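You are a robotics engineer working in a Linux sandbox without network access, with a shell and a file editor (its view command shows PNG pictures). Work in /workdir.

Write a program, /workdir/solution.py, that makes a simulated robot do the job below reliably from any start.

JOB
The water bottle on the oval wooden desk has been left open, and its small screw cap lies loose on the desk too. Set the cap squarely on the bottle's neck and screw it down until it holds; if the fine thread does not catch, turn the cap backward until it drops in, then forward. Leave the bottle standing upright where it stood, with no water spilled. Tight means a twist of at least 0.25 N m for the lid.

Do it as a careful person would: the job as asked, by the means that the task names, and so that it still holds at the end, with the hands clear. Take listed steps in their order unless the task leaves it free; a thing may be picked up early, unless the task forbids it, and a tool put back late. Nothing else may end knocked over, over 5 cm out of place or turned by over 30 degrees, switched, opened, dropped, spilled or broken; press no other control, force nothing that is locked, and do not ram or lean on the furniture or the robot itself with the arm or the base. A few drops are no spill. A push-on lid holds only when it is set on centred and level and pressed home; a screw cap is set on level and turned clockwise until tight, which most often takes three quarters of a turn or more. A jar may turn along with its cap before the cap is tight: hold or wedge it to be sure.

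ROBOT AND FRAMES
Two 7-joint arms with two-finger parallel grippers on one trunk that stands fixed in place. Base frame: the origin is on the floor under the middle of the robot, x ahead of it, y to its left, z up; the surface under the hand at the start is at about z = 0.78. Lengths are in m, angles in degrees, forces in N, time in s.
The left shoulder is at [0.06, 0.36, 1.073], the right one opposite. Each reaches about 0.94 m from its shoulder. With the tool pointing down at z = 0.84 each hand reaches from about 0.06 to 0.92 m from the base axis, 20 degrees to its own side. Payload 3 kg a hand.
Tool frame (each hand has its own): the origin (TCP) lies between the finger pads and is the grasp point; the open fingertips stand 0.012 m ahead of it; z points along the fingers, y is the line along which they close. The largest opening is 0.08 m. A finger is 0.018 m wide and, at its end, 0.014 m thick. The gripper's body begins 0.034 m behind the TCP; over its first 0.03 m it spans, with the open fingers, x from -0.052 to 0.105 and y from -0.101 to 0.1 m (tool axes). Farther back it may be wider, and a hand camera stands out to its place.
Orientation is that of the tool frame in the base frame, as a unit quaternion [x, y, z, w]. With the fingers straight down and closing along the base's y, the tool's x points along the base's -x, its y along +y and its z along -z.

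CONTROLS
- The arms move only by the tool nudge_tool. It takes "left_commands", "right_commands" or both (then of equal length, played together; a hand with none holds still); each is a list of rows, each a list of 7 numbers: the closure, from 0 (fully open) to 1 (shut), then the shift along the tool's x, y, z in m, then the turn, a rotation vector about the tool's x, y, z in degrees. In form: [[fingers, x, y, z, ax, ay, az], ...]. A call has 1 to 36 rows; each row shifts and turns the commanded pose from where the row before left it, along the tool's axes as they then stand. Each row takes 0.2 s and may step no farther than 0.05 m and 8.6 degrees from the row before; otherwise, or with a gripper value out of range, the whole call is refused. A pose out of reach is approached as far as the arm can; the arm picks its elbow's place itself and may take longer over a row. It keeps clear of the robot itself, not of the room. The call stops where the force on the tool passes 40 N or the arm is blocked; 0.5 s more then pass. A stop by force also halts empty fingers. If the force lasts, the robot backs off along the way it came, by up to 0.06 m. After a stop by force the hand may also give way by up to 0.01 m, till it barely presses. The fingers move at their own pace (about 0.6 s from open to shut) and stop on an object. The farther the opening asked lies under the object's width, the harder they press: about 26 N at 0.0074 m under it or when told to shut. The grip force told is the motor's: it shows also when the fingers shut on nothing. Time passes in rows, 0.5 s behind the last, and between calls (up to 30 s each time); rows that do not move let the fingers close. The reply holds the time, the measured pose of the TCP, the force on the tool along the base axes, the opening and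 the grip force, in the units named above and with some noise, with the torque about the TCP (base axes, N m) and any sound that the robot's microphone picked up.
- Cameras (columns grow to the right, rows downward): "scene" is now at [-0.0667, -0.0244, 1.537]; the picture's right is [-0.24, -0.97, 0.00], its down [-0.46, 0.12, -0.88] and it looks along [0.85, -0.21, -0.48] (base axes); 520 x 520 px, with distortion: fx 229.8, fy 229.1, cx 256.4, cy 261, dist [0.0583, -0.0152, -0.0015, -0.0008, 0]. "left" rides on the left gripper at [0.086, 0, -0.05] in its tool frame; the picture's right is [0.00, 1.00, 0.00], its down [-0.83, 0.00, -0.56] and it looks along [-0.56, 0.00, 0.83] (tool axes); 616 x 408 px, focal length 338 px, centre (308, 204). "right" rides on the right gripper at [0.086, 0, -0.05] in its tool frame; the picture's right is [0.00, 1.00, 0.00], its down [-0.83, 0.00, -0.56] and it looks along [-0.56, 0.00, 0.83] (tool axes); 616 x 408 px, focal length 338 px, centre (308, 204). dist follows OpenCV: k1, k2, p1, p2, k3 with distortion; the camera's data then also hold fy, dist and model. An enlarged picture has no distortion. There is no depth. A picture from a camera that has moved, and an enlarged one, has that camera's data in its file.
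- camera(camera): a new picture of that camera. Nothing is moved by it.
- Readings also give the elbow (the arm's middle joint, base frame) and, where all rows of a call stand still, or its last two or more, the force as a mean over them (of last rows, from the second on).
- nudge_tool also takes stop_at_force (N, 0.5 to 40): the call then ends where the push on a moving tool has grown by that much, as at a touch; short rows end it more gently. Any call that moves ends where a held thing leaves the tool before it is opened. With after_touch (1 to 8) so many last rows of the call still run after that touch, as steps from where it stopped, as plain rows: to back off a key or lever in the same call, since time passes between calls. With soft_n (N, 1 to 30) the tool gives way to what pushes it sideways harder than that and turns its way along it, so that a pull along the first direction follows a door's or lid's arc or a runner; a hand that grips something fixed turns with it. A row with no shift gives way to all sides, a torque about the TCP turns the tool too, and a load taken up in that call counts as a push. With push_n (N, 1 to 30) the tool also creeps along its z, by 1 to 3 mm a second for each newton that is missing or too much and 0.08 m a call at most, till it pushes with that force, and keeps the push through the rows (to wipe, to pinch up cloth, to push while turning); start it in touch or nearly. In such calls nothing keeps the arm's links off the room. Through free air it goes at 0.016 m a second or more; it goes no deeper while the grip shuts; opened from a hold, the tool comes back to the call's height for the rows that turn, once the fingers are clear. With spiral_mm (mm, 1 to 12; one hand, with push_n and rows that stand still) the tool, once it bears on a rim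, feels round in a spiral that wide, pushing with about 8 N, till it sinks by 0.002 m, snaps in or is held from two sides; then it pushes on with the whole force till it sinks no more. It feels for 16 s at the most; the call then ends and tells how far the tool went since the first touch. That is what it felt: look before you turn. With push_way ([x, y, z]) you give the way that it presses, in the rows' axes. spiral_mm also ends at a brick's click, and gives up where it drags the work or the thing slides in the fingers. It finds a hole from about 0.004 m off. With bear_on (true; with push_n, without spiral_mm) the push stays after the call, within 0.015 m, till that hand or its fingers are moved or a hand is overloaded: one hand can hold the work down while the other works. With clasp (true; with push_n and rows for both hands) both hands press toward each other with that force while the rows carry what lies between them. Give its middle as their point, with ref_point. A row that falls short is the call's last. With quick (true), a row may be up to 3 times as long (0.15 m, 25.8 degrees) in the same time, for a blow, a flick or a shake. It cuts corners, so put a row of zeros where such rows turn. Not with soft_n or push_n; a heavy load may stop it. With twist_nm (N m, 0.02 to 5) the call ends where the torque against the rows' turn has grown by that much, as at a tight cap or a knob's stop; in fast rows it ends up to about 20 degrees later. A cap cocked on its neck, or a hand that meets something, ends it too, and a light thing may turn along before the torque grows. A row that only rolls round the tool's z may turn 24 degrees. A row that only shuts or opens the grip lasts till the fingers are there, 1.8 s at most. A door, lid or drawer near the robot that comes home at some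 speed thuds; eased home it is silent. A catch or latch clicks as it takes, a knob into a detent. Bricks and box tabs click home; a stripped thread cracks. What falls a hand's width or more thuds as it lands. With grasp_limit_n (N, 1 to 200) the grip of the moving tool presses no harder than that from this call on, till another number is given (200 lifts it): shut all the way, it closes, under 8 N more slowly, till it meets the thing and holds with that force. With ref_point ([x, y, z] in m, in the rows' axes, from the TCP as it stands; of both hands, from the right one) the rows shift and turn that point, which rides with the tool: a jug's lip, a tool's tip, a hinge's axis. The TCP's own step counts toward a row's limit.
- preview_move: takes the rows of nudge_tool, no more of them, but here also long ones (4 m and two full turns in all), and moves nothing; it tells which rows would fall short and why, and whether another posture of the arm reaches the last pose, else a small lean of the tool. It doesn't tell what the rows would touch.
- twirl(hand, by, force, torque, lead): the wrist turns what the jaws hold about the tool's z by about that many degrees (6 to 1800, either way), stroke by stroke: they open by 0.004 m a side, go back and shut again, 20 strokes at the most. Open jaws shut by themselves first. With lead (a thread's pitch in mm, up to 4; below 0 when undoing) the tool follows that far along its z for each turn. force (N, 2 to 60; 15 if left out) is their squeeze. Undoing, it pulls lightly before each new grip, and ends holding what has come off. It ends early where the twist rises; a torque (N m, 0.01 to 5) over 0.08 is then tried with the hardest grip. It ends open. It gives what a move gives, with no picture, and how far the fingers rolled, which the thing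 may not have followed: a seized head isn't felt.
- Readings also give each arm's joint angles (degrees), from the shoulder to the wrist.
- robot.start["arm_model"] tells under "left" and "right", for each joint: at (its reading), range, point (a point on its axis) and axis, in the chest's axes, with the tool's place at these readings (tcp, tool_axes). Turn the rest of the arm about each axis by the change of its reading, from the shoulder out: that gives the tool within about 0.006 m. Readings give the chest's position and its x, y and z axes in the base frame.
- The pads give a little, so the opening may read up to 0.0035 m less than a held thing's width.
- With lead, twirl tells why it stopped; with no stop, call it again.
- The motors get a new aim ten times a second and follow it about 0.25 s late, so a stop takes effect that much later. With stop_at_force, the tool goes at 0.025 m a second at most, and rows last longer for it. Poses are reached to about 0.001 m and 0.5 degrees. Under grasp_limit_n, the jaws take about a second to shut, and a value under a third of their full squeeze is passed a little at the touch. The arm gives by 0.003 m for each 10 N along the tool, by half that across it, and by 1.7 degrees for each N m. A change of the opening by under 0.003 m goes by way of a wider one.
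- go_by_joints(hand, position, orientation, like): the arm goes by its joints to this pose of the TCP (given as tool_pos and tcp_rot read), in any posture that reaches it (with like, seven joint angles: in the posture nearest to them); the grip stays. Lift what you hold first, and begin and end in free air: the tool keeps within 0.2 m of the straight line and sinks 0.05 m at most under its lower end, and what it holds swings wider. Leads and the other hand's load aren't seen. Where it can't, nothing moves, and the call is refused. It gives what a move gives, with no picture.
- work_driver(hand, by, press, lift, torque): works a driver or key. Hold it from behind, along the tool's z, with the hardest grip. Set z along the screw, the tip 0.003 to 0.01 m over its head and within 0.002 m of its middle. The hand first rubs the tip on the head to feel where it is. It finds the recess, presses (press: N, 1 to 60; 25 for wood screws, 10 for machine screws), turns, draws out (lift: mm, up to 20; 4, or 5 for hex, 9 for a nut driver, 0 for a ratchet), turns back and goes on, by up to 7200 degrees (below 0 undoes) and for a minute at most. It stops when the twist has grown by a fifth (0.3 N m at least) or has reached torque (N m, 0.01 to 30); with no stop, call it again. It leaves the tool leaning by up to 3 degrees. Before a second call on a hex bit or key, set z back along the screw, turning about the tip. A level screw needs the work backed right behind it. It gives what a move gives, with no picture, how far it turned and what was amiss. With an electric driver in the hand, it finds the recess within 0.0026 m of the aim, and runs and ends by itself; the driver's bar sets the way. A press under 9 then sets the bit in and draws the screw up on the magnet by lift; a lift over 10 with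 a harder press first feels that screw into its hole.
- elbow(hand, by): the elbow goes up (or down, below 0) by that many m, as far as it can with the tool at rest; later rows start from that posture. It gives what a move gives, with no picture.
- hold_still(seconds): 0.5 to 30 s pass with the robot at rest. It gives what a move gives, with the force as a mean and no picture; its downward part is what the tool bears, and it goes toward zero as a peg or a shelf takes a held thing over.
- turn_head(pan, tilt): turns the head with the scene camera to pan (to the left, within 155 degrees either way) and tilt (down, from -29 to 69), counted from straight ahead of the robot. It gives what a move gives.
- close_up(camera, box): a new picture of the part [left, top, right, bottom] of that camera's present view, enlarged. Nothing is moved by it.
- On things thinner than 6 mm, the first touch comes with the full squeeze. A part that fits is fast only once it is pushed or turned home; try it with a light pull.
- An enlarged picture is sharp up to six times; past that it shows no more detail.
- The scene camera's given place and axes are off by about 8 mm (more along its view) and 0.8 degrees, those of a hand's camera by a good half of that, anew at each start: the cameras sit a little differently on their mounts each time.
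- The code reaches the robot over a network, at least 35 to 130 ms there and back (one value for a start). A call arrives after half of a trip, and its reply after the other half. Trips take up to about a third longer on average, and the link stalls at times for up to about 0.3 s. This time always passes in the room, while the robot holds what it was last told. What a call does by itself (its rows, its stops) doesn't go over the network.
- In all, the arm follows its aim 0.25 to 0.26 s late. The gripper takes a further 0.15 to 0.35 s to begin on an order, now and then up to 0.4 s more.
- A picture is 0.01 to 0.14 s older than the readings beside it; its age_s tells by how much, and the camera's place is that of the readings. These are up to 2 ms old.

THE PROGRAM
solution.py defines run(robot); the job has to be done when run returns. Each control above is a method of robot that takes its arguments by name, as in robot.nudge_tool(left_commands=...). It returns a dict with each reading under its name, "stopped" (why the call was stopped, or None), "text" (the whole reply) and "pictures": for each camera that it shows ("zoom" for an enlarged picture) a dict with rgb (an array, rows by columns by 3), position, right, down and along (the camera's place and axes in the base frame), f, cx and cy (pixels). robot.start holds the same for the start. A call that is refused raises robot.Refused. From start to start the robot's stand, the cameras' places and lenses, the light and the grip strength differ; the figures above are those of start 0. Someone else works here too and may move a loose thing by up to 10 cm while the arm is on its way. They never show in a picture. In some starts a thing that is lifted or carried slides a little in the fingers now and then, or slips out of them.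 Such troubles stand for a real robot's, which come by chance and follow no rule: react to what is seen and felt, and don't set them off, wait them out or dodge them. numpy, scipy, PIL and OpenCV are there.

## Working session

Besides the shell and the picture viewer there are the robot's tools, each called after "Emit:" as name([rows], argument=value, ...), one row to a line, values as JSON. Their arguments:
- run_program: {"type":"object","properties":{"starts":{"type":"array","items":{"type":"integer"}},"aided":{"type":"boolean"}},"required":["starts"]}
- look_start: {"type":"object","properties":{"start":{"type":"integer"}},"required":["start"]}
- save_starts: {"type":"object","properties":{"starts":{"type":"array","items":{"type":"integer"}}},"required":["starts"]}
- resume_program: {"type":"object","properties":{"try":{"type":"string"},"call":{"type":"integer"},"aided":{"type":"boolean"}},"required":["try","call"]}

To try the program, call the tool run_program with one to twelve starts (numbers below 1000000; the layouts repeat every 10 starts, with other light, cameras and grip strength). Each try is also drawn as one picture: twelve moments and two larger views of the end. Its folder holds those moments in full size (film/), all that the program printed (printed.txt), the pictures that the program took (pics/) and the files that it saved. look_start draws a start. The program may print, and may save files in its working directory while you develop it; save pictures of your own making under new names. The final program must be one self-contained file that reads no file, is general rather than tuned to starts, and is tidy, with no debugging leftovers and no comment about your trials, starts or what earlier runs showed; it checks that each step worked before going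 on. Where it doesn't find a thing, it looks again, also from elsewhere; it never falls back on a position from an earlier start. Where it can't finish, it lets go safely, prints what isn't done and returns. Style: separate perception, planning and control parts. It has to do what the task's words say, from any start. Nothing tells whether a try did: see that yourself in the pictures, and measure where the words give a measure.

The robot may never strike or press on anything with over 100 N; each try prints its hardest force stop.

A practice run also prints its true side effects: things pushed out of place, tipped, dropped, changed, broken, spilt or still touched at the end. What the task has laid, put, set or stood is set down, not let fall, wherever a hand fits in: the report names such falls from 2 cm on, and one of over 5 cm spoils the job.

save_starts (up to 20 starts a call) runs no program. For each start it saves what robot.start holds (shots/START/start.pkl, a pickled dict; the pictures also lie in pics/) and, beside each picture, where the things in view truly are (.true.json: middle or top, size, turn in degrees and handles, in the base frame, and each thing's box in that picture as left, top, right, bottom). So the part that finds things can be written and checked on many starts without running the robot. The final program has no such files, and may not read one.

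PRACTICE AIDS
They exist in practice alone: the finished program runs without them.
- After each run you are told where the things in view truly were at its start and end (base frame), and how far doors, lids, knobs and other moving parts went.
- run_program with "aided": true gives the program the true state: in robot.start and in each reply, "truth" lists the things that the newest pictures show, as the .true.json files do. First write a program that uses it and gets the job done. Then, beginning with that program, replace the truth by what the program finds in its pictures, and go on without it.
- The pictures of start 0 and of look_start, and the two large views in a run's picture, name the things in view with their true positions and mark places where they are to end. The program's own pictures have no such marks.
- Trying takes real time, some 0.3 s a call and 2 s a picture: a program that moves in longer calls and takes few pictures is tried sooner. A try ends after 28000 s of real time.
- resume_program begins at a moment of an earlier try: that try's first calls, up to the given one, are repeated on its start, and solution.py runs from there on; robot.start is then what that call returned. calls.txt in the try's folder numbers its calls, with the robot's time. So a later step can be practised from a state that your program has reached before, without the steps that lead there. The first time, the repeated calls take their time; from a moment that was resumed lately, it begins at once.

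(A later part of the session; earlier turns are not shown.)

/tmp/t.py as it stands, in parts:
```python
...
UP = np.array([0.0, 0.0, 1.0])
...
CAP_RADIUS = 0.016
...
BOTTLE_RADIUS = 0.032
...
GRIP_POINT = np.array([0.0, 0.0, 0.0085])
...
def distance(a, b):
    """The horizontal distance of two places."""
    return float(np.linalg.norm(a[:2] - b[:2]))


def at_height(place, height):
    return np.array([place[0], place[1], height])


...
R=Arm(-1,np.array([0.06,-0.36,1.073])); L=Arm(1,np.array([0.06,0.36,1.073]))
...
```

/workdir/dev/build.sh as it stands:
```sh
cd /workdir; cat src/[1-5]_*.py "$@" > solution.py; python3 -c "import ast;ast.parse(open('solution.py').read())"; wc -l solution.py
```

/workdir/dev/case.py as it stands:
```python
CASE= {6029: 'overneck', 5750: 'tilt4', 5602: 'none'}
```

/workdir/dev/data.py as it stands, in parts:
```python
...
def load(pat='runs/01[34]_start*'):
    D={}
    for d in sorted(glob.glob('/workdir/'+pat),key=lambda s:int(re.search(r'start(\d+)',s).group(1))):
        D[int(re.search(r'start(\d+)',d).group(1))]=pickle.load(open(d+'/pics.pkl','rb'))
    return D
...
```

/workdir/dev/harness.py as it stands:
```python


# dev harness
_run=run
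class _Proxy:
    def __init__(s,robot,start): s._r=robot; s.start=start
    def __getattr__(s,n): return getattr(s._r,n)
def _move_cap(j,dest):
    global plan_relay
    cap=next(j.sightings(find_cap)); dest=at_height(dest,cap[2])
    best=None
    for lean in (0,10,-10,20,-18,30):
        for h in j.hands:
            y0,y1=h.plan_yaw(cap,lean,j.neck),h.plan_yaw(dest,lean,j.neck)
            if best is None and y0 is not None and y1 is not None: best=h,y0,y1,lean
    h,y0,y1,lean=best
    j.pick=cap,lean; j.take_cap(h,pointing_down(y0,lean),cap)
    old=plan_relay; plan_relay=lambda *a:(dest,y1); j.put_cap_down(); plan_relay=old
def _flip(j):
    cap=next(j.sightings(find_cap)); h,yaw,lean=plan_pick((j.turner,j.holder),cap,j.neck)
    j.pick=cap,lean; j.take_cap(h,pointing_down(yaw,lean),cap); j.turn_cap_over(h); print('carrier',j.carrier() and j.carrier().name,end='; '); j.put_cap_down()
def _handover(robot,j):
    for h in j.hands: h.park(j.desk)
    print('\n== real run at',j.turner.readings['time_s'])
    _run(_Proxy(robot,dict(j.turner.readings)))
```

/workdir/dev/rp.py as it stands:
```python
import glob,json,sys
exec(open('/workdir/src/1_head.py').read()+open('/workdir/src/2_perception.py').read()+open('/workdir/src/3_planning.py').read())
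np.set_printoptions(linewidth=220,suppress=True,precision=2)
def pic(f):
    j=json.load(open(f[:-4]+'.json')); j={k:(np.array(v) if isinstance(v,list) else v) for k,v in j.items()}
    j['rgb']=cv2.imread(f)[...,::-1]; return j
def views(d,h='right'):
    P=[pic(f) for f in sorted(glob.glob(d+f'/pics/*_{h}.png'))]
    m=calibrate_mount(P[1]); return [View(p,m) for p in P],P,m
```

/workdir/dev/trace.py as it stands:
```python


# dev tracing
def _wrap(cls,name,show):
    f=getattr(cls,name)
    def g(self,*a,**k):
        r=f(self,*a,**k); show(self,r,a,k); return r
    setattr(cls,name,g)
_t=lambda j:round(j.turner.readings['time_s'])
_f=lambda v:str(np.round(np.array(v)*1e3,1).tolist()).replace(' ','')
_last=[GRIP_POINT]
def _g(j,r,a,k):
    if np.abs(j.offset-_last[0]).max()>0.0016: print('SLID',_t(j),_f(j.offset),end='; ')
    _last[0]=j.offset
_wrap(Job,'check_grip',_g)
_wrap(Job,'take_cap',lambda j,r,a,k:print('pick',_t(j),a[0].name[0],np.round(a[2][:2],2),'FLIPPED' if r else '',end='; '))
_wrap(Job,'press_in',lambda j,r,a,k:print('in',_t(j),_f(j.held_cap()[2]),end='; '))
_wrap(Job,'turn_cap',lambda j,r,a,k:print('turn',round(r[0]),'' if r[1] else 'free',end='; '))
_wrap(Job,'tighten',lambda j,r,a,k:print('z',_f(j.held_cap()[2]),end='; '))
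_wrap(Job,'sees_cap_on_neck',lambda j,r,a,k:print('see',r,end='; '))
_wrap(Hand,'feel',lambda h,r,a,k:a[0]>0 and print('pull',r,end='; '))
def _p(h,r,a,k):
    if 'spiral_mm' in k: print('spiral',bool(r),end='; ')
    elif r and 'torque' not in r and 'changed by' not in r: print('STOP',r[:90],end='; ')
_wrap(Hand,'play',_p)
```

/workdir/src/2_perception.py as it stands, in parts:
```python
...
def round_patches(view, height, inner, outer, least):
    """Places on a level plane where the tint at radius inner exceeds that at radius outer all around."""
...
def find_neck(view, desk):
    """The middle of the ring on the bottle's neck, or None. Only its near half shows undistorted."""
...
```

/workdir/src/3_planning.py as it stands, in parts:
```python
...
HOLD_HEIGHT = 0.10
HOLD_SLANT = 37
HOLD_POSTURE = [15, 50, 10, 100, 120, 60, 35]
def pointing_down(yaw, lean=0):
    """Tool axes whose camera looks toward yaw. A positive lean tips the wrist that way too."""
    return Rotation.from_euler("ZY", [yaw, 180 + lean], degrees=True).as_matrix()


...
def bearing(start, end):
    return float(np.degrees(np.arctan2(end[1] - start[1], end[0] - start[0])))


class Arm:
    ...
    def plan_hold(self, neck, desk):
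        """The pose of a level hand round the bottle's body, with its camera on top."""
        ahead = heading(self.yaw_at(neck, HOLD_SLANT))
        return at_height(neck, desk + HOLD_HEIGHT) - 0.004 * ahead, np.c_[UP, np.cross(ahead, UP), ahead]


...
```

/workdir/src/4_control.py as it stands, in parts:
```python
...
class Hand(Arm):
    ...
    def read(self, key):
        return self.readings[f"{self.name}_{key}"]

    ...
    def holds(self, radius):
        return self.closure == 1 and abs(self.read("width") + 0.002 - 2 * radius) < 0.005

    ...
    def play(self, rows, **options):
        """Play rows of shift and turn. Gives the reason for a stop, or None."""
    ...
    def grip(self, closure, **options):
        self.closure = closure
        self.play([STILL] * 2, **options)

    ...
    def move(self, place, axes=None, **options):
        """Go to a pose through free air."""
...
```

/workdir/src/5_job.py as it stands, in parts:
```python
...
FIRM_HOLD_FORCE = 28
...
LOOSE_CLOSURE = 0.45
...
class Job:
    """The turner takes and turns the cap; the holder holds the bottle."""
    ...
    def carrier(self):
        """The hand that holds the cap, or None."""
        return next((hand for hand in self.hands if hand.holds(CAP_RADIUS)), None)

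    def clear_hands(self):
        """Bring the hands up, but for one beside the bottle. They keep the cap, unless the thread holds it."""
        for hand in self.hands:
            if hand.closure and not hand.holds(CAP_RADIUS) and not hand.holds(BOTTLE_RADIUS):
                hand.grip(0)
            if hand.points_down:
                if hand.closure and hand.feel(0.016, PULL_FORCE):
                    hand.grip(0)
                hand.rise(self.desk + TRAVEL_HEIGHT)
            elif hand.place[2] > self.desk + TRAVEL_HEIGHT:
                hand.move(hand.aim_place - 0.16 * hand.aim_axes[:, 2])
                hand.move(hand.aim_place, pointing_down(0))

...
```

```bash
cd /workdir && for s in 11 12 32; do echo; tail -9 runs/032_start$s/log.txt | tr -d ' ' | cut -c1-130; done
```

```text
rtighten/gb[0.0,1.0]t0y4.0l[0.0,1.0]F[0.0,-0.3,-0.1][0.4,0.3,-0.3]w0.0303,0.0593
rtighten/gb[0.0,0.0]t0y3.0l[0.0,0.0]F[-1.5,0.6,-1.6][2.0,0.4,-0.1]w0.0303,0.0593
rtighten/gb[0.0,0.0]t0y3.0l[0.0,0.0]F[-0.7,1.2,-1.2][1.8,-0.7,0.5]w0.0303,0.0593
rgrip/inspectb[0.0,0.0]t0y4.0l[0.0,0.0]F[-1.0,-1.5,0.1][0.1,-0.8,-0.1]w0.0804,0.0593
rmove/riseb[0.0,0.0]t0y4.0l[0.0,0.0]F[0.4,-0.2,0.0][-1.0,-0.2,1.2]w0.0804,0.0593
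lgrip/release_bottleb[7.0,6.0]t0y-1.0l[7.0,6.0]F[-0.5,1.0,1.2][-0.2,-0.2,-0.3]w0.0804,0.0802
lmove/release_bottleb[6.0,7.0]t0y4.0l[6.0,7.0]F[0.3,0.1,-0.1][0.1,0.2,0.8]w0.0804,0.0802
lmove/release_bottleb[6.0,7.0]t0y4.0l[6.0,7.0]F[0.0,0.4,-0.4][-0.1,-0.5,0.6]w0.0804,0.0802
rmove/hoverb[6.0,7.0]t0y4.0l[6.0,7.0]F[-0.5,-0.3,0.7][0.6,-0.5,0.3]w0.0804,0.0802

rtighten/gb[-1.0,0.0]t0y2.0l[-1.0,0.0]F[-0.5,-0.4,1.2][-0.3,0.2,0.2]w0.0308,0.0595
rtighten/gb[-1.0,0.0]t0y1.0l[-1.0,0.0]F[0.2,-0.7,1.0][0.2,0.3,0.3]w0.0308,0.0595
rtighten/gb[-1.0,0.0]t0y1.0l[-1.0,0.0]F[0.3,-0.7,-0.3][0.1,0.4,-0.2]w0.0308,0.0595
rgrip/inspectb[-1.0,0.0]t0y2.0l[-1.0,0.0]F[0.1,-0.8,-0.7][0.8,-0.3,-0.1]w0.0798,0.0595
rmove/riseb[-1.0,0.0]t0y2.0l[-1.0,0.0]F[-1.1,-0.1,0.5][-0.3,1.1,0.3]w0.0798,0.0595
lgrip/release_bottleb[6.0,6.0]t0y-5.0l[6.0,6.0]F[0.0,0.3,-0.6][0.5,-1.2,0.1]w0.0798,0.08
lmove/release_bottleb[6.0,7.0]t0y-4.0l[6.0,7.0]F[0.0,-0.1,-0.6][0.2,0.3,-0.1]w0.0798,0.08
lmove/release_bottleb[6.0,7.0]t0y-4.0l[6.0,7.0]F[-0.3,-0.5,0.6][0.6,-0.5,0.3]w0.0798,0.08
rmove/hoverb[6.0,7.0]t0y-4.0l[6.0,7.0]F[0.1,0.2,0.3][-0.7,0.7,-0.2]w0.0798,0.08

rtighten/gb[1.0,0.0]t0y2.0l[1.0,0.0]F[-1.7,1.6,0.3][0.2,-1.1,0.3]w0.0307,0.0593
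rtighten/gb[1.0,0.0]t0y2.0l[1.0,0.0]F[0.4,0.3,0.4][0.0,0.2,0.5]w0.0307,0.0593
rtighten/gb[0.0,1.0]t0y2.0l[1.0,1.0]F[-0.9,0.0,0.8][-0.2,-0.2,0.4]w0.0307,0.0593
rgrip/inspectb[1.0,0.0]t0y2.0l[1.0,1.0]F[-0.8,0.1,0.9][0.8,-0.6,-0.5]w0.0796,0.0599
rmove/riseb[1.0,0.0]t0y2.0l[1.0,1.0]F[-0.2,0.8,-0.8][0.4,0.2,0.5]w0.0796,0.0599
lgrip/release_bottleb[8.0,5.0]t0y-1.0l[8.0,5.0]F[0.2,0.4,-0.1][-1.1,-0.1,0.3]w0.0796,0.0793
lmove/release_bottleb[7.0,7.0]t0y5.0l[7.0,7.0]F[-0.3,0.6,-0.2][-0.3,-0.8,0.5]w0.0796,0.0796
lmove/release_bottleb[7.0,7.0]t0y5.0l[7.0,7.0]F[0.6,-0.1,-0.1][1.0,0.0,0.1]w0.0796,0.0796
rmove/hoverb[7.0,7.0]t0y5.0l[7.0,7.0]F[0.1,0.5,0.0][0.0,0.0,0.0]w0.0796,0.0796
```

```bash
cd /workdir && grep -n "HOLD_FORCE\|FIRM\|holder.grip\|def grip" -A0 runs/020_start35/solution.py runs/016_start21/solution.py | cut -c1-170; grep -n "def release_bottle" -A14 runs/020_start35/solution.py; for s in 2 14 15 17 18 22 26 38 41; do grep "^l grip/release" -B1 runs/032_start$s/log.txt | head -1 | sed 's/.*w/w/'; done | tr '\n' ' '; head -3 runs/032_start11/log.txt
```

```text
runs/020_start35/solution.py:476:    def grip(self, closure, **options):
--
runs/020_start35/solution.py:533:HOLD_FORCE = 15
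runs/020_start35/solution.py:534:FIRM_HOLD_FORCE = 28
--
runs/020_start35/solution.py:712:        self.holder.grip(1, grasp_limit_n=HOLD_FORCE)
--
runs/020_start35/solution.py:719:        self.holder.grip(0)
--
runs/020_start35/solution.py:757:    def grip_on_neck(self, cap, roll):
--
runs/020_start35/solution.py:819:        self.holder.grip(1, grasp_limit_n=FIRM_HOLD_FORCE)
--
runs/016_start21/solution.py:466:    def grip(self, closure, **options):
--
runs/016_start21/solution.py:524:HOLD_FORCE = 15
runs/016_start21/solution.py:525:FIRM_HOLD_FORCE = 28
--
runs/016_start21/solution.py:703:        self.holder.grip(1, grasp_limit_n=HOLD_FORCE)
--
runs/016_start21/solution.py:710:        self.holder.grip(0)
--
runs/016_start21/solution.py:748:    def grip_on_neck(self, cap, roll):
--
runs/016_start21/solution.py:810:        self.holder.grip(1, grasp_limit_n=FIRM_HOLD_FORCE)
716:    def release_bottle(self):
717-        if self.holder.points_down:
718-            return
719-        self.holder.grip(0)
720-        place, axes = self.holder.plan_hold(self.neck, self.desk)
721-        if distance(self.holder.place, place) < 0.12:
722-            self.holder.move(self.holder.place - 0.12 * self.holder.axes[:, 2])
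723-        self.holder.move(place - 0.21 * axes[:, 2] + 0.14 * UP, axes)
724-
725-    # Setting the cap on and turning it
726-
727-    def seat_cap(self):
728-        for inward in (125, 95, 155):
729-            self.hover(self.neck, inward, RIM_HEIGHT + 0.045)
730-            view = self.turner.look()
w0.0798,0.0586 w0.0794,0.059 w0.0797,0.0591 w0.0799,0.0601 w0.08,0.0592 w0.0803,0.0591 w0.0799,0.0596 w0.0798,0.0589 w0.0797,0.0595 r roll/turn_cap b[0.0,0.0] t0 y3.0 l[0.0,0.0] F[0.9, -0.1, 1.3][-0.4, 0.5, -0.4] w0.0307,0.0606
r roll/turn_cap b[0.0,0.0] t0 y4.0 l[0.0,-1.0] F[-1.8, 1.8, 3.8][2.2, -0.9, -0.2] w0.0307,0.0604
r grip/regrip b[0.0,0.0] t0 y4.0 l[0.0,0.0] F[0.8, 0.3, -0.3][-0.9, 0.3, -0.1] w0.0441,0.0603
```

```bash
cd /workdir && grep -n "" runs/032_start11/calls.txt | tail -14 | awk '{printf "%s %s %s; ",$1,$2,$4}'; cat > solution.py <<'E'
import numpy as np
def run(robot):
    Z=[0]*6
    def g(c,n=2,**k): return robot.nudge_tool(left_commands=[[c]+Z]*n,**k)
    def b(): return np.array([t for t in robot.camera(camera='right')['truth'] if t['name']=='water bottle'][0]['centre'])
    print(robot.start['left_width'],robot.start['right_width'])
    b0=b()
    def show(): print(round(float(np.linalg.norm(b()-b0))*1e3),end=' ')
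    g(0); show()
    for name in ('plain28','plain15'):
        print('\n',name,end=': ')
        for i in range(12):
            g(1,grasp_limit_n=15)
            if name=='plain28': g(1,grasp_limit_n=28)
            b0=b(); g(0); show()
E
```

```text
71:71 101.4 camera; 72:72 103.8 nudge_tool; 73:73 103.8 camera; 74:74 105.2 nudge_tool; 75:75 105.2 camera; 76:76 106.6 nudge_tool; 77:77 106.6 camera; 78:78 108.4 nudge_tool; 79:79 108.5 camera; 80:80 110.4 nudge_tool; 81:81 110.5 camera; 82:82 112.2 nudge_tool; 83:83 112.3 camera; 84:84 112.3 camera; 
```

Emit:
resume_program(try="032_start11", call=74, aided=true)

```text
start 11: the program ran to its end; ended at 206 s after 111 calls; force stops 0; side effects: none; picture: runs/033_start11/film.png
truly, at the start (base frame, m): water bottle middle [0.76, -0.1, 0.886], turned 0.0 degrees; lid middle [0.73, 0.05, 0.786], turned 0.0 degrees
truly, at the end (base frame, m): water bottle middle [0.758, -0.095, 0.886], turned 15.0 degrees; lid middle [0.758, -0.095, 0.99], turned -25.0 degrees; desk drawer middle [0.745, -0.241, 0.661], slid to 0.0 (shut 0.0, open 0.3); laptop charger cord middle [1.098, -0.295, 0.795]; desk chair middle [0.684, -0.178, 0.444], turned 0.0 degrees; laptop lid middle [1.056, -0.393, 0.795], turned to -0.0 degrees (shut 0.0, open 125.0); laptop middle [1.056, -0.393, 0.786], turned 0.0 degrees
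truly, parts that move: desk drawer slides from 0 (shut) to 300 (open) mm: 0 at the start, 0 to 0 on the way, 0 at the end; laptop lid turns from 0 (shut) to 125 (open) degrees: -0 at the start, -0 to -0 on the way, -0 at the end
0.0593 0.0799
0 
 plain28: 10 2 0 0 0 0 0 0 0 0 0 0 
 plain15: 0 0 0 0 0 0 0 0 0 0 0 0
```

```bash
cd /workdir && cat > dev/hR.py <<'E'
def run(robot):
    global HOLD_SLANT
    s=dict(robot.start); s.setdefault('arm_model',MODEL)
    j=Job(_Proxy(robot,s)); T,H=j.turner,j.holder; H.closure=1; H.grip(0)
    def b():
        t=[t for t in robot.camera(camera='right')['truth'] if t['name']=='water bottle'][0]; return np.array(t['centre']),t['yaw']
    rng=np.random.default_rng(0); c,y=b(); R={}
    home=c.copy()
    for i in range(N):
        name=VARIANTS[i%len(VARIANTS)]; j.neck=at_height(c,0.98)
        HOLD_SLANT=37+rng.uniform(-1,2.5)
        cap=at_height(c,0.990); ax=pointing_down(-20)
        T.grip(LOOSE_CLOSURE); T.move(cap-ax@GRIP_POINT,ax); T.grip(1)
        if abs(y)>0.6 or distance(c,home)>0.003:
            H.move(*H.plan_hold(at_height((c+home)/2,0.98),0.78))
            T.move(T.aim_place+0.002*UP); ax=pointing_down(-20-y); T.move(at_height(home,0.992)-ax@GRIP_POINT,ax); T.move(T.aim_place-0.002*UP); j.neck=at_height(home,0.98)
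        H.move(*H.plan_hold(j.neck,0.78)); H.grip(1,grasp_limit_n=15)
        if name[0]!=15: H.grip(1,grasp_limit_n=name[0])
        tw=0;n=0
        while tw<0.38 and n<10: T.play([[0,0,0,0,0,2.5]]); tw=(T.read('ft_torque')[2]-H.read('ft_torque')[2])/2; n+=1
        T.grip(LOOSE_CLOSURE)
        if name[1]: H.grip(1,grasp_limit_n=name[1])
        c0,y0=b(); H.grip(0); c,y=b()
        R.setdefault(name,[]).append(f"{round(distance(c,c0)*1e3)}({y0:.0f},{n})")
    for k,v in R.items(): print(k,' '.join(v))
E
python3 - <<'E'
import pickle
m=pickle.load(open('/workdir/shots/11/start.pkl','rb'))['arm_model']
import json
open('/workdir/dev/case.py','w').write('MODEL='+json.dumps(m,default=lambda a:a.tolist())+'\nN=45\nVARIANTS=[(28,0),(15,0),(28,8)]\n')
E
sh dev/build.sh dev/harness.py dev/hR.py dev/case.py
```

```text
970 solution.py
```

Emit:
resume_program(try="032_start11", call=74, aided=true)

```text
start 11: the program crashed; ended at 105 s after 0 calls; force stops 0; side effects: water is still touched; picture: runs/034_start11/film.png
truly, at the start (base frame, m): water bottle middle [0.76, -0.1, 0.886], turned 0.0 degrees; lid middle [0.73, 0.05, 0.786], turned 0.0 degrees
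truly, at the end (base frame, m): water bottle middle [0.759, -0.099, 0.886], turned 5.0 degrees; lid middle [0.759, -0.099, 0.99], turned -35.0 degrees; desk drawer middle [0.745, -0.241, 0.661], slid to 0.0 (shut 0.0, open 0.3); laptop charger cord middle [1.098, -0.295, 0.795]; desk chair middle [0.684, -0.178, 0.444], turned 0.0 degrees; laptop lid middle [1.056, -0.393, 0.795], turned to -0.0 degrees (shut 0.0, open 125.0); laptop middle [1.056, -0.393, 0.786], turned 0.0 degrees
truly, parts that move: desk drawer slides from 0 (shut) to 300 (open) mm: 0 at the start, 0 to 0 on the way, 0 at the end; laptop lid turns from 0 (shut) to 125 (open) degrees: -0 at the start, -0 to -0 on the way, -0 at the end
n runpy>", line 203, in _run_module_as_main
  File "<frozen runpy>", line 88, in _run_code
          ~~~~~~~~~~~~~~^^^^^^^^^^^^^^^
  File "<frozen runpy>", line 294, in run_path
  File "<frozen runpy>", line 98, in _run_module_code
  File "<frozen runpy>", line 88, in _run_code
  File "solution.py", line 968, in <module>
    MODEL={"left": {"at": [6.87, -4.87, 6.78, 115.74, 0.61, 69.1, 13.4], "range": [[-164.0, 164.0], [-99.0, 99.0], [-164.0, 164.0], [6.0, 174.0], [-164.0, 164.0], [-33.0, 179.0], [-209.0, 119.0]], "point": [[0.06, 0.36, 0.0], [0.06, 0.36, 0.0], [0.0334, 0.3632, 0.3149], [0.1133, 0.3438, 0.3218], [0.4906, 0.253, 0.2619], [0.4906, 0.253, 0.2619], [0.5762, 0.2326, 0.1549]], "axis": [[0.0, 0.0, -1.0], [0.1196, 0.9928, 0.0], [0.0842, -0.0101, -0.9964], [0.2355, 0.9718, 0.01], [-0.9087, 0.2165, 0.3568], [0.2318, 0.9728, 0.0], [0.0001, 0.0, 1.0]], "slides": [false, false, false, false, false, false, false], "tcp": [0.5762, 0.2326, 0.0549], "tool_axes": [[-1.0, 0.0, 0.0001], [0.0, 1.0, 0.0], [-0.0001, 0.0, -1.0]]}, "right": {"at": [5.65, -7.06, 3.48, 114.94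, 0.45, 72.12, 8.96], "range": [[-164.0, 164.0], [-99.0, 99.0], [-164.0, 164.0], [6.0, 174.0], [-164.0, 164.0], [-33.0, 179.0], [-209.0, 119.0]], "point": [[0.06, -0.36, 0.0], [0.06, -0.36, 0.0], [0.0213, -0.3638, 0.3136], [0.1022, -0.3508, 0.3237], [0.4881, -0.2893, 0.2843], [0.4881, -0.2893, 0.2843], [0.575, -0.2756, 0.1773]], "axis": [[0.0, 0.0, 1.0], [-0.0985, 0.9951, 0.0], [-0.1224, -0.0121, 0.9924], [-0.1582, 0.9874, -0.0075], [0.94, 0.1483, -0.3071], [-0.1558, 0.9878, 0.0], [-0.0001, 0.0, -1.0]], "slides": [false, false, false, false, false, false, false], "tcp": [0.575, -0.2756, 0.0773], "tool_axes": [[-1.0, 0.0, 0.0001], [0.0, 1.0, 0.0], [-0.0001, 0.0, -1.0]]}}
                                                                                                                                                                                                                                                                                                                                                                                                                                                                                                                                                                              ^^^^^
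NameError: name 'false' is not defined. Did you mean: 'False'?
```

```bash
cd /workdir && sed -i 's/false/False/g' dev/case.py && sh dev/build.sh dev/harness.py dev/hR.py dev/case.py
```

```text
970 solution.py
```

Emit:
resume_program(try="032_start11", call=74, aided=true)

```text
start 11: the program ran to its end; ended at 805 s after 624 calls; force stops 0; side effects: none; picture: runs/035_start11/film.png
truly, at the start (base frame, m): water bottle middle [0.76, -0.1, 0.886], turned 0.0 degrees; lid middle [0.73, 0.05, 0.786], turned 0.0 degrees
truly, at the end (base frame, m): water bottle middle [0.759, -0.099, 0.886], turned 1.0 degrees; lid middle [0.759, -0.099, 0.99], turned -52.0 degrees; desk drawer middle [0.745, -0.241, 0.661], slid to 0.0 (shut 0.0, open 0.3); laptop charger cord middle [1.098, -0.295, 0.795]; desk chair middle [0.684, -0.178, 0.444], turned 0.0 degrees; laptop lid middle [1.056, -0.393, 0.795], turned to -0.0 degrees (shut 0.0, open 125.0); laptop middle [1.056, -0.393, 0.786], turned 0.0 degrees
truly, parts that move: desk drawer slides from 0 (shut) to 300 (open) mm: 0 at the start, 0 to 0 on the way, 0 at the end; laptop lid turns from 0 (shut) to 125 (open) degrees: -0 at the start, -0 to -0 on the way, -0 at the end
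(28, 0) 1(0,3) 0(0,1) 1(1,1) 0(0,1) 0(0,2) 0(0,1) 0(1,1) 0(1,2) 0(1,1) 1(0,2) 0(1,1) 0(1,1) 0(1,2) 1(1,2) 0(1,2)
(15, 0) 0(0,1) 0(1,1) 0(1,1) 1(0,1) 1(1,2) 0(0,2) 0(0,1) 0(0,2) 0(0,1) 0(1,2) 0(0,1) 1(1,1) 1(1,1) 0(1,1) 1(1,2)
(28, 8) 0(0,1) 1(1,1) 0(1,1) 0(0,1) 0(0,1) 0(0,1) 0(0,2) 0(1,2) 0(1,2) 0(0,2) 0(1,3) 0(1,3) 0(1,1) 1(1,2) 0(1,2)
```

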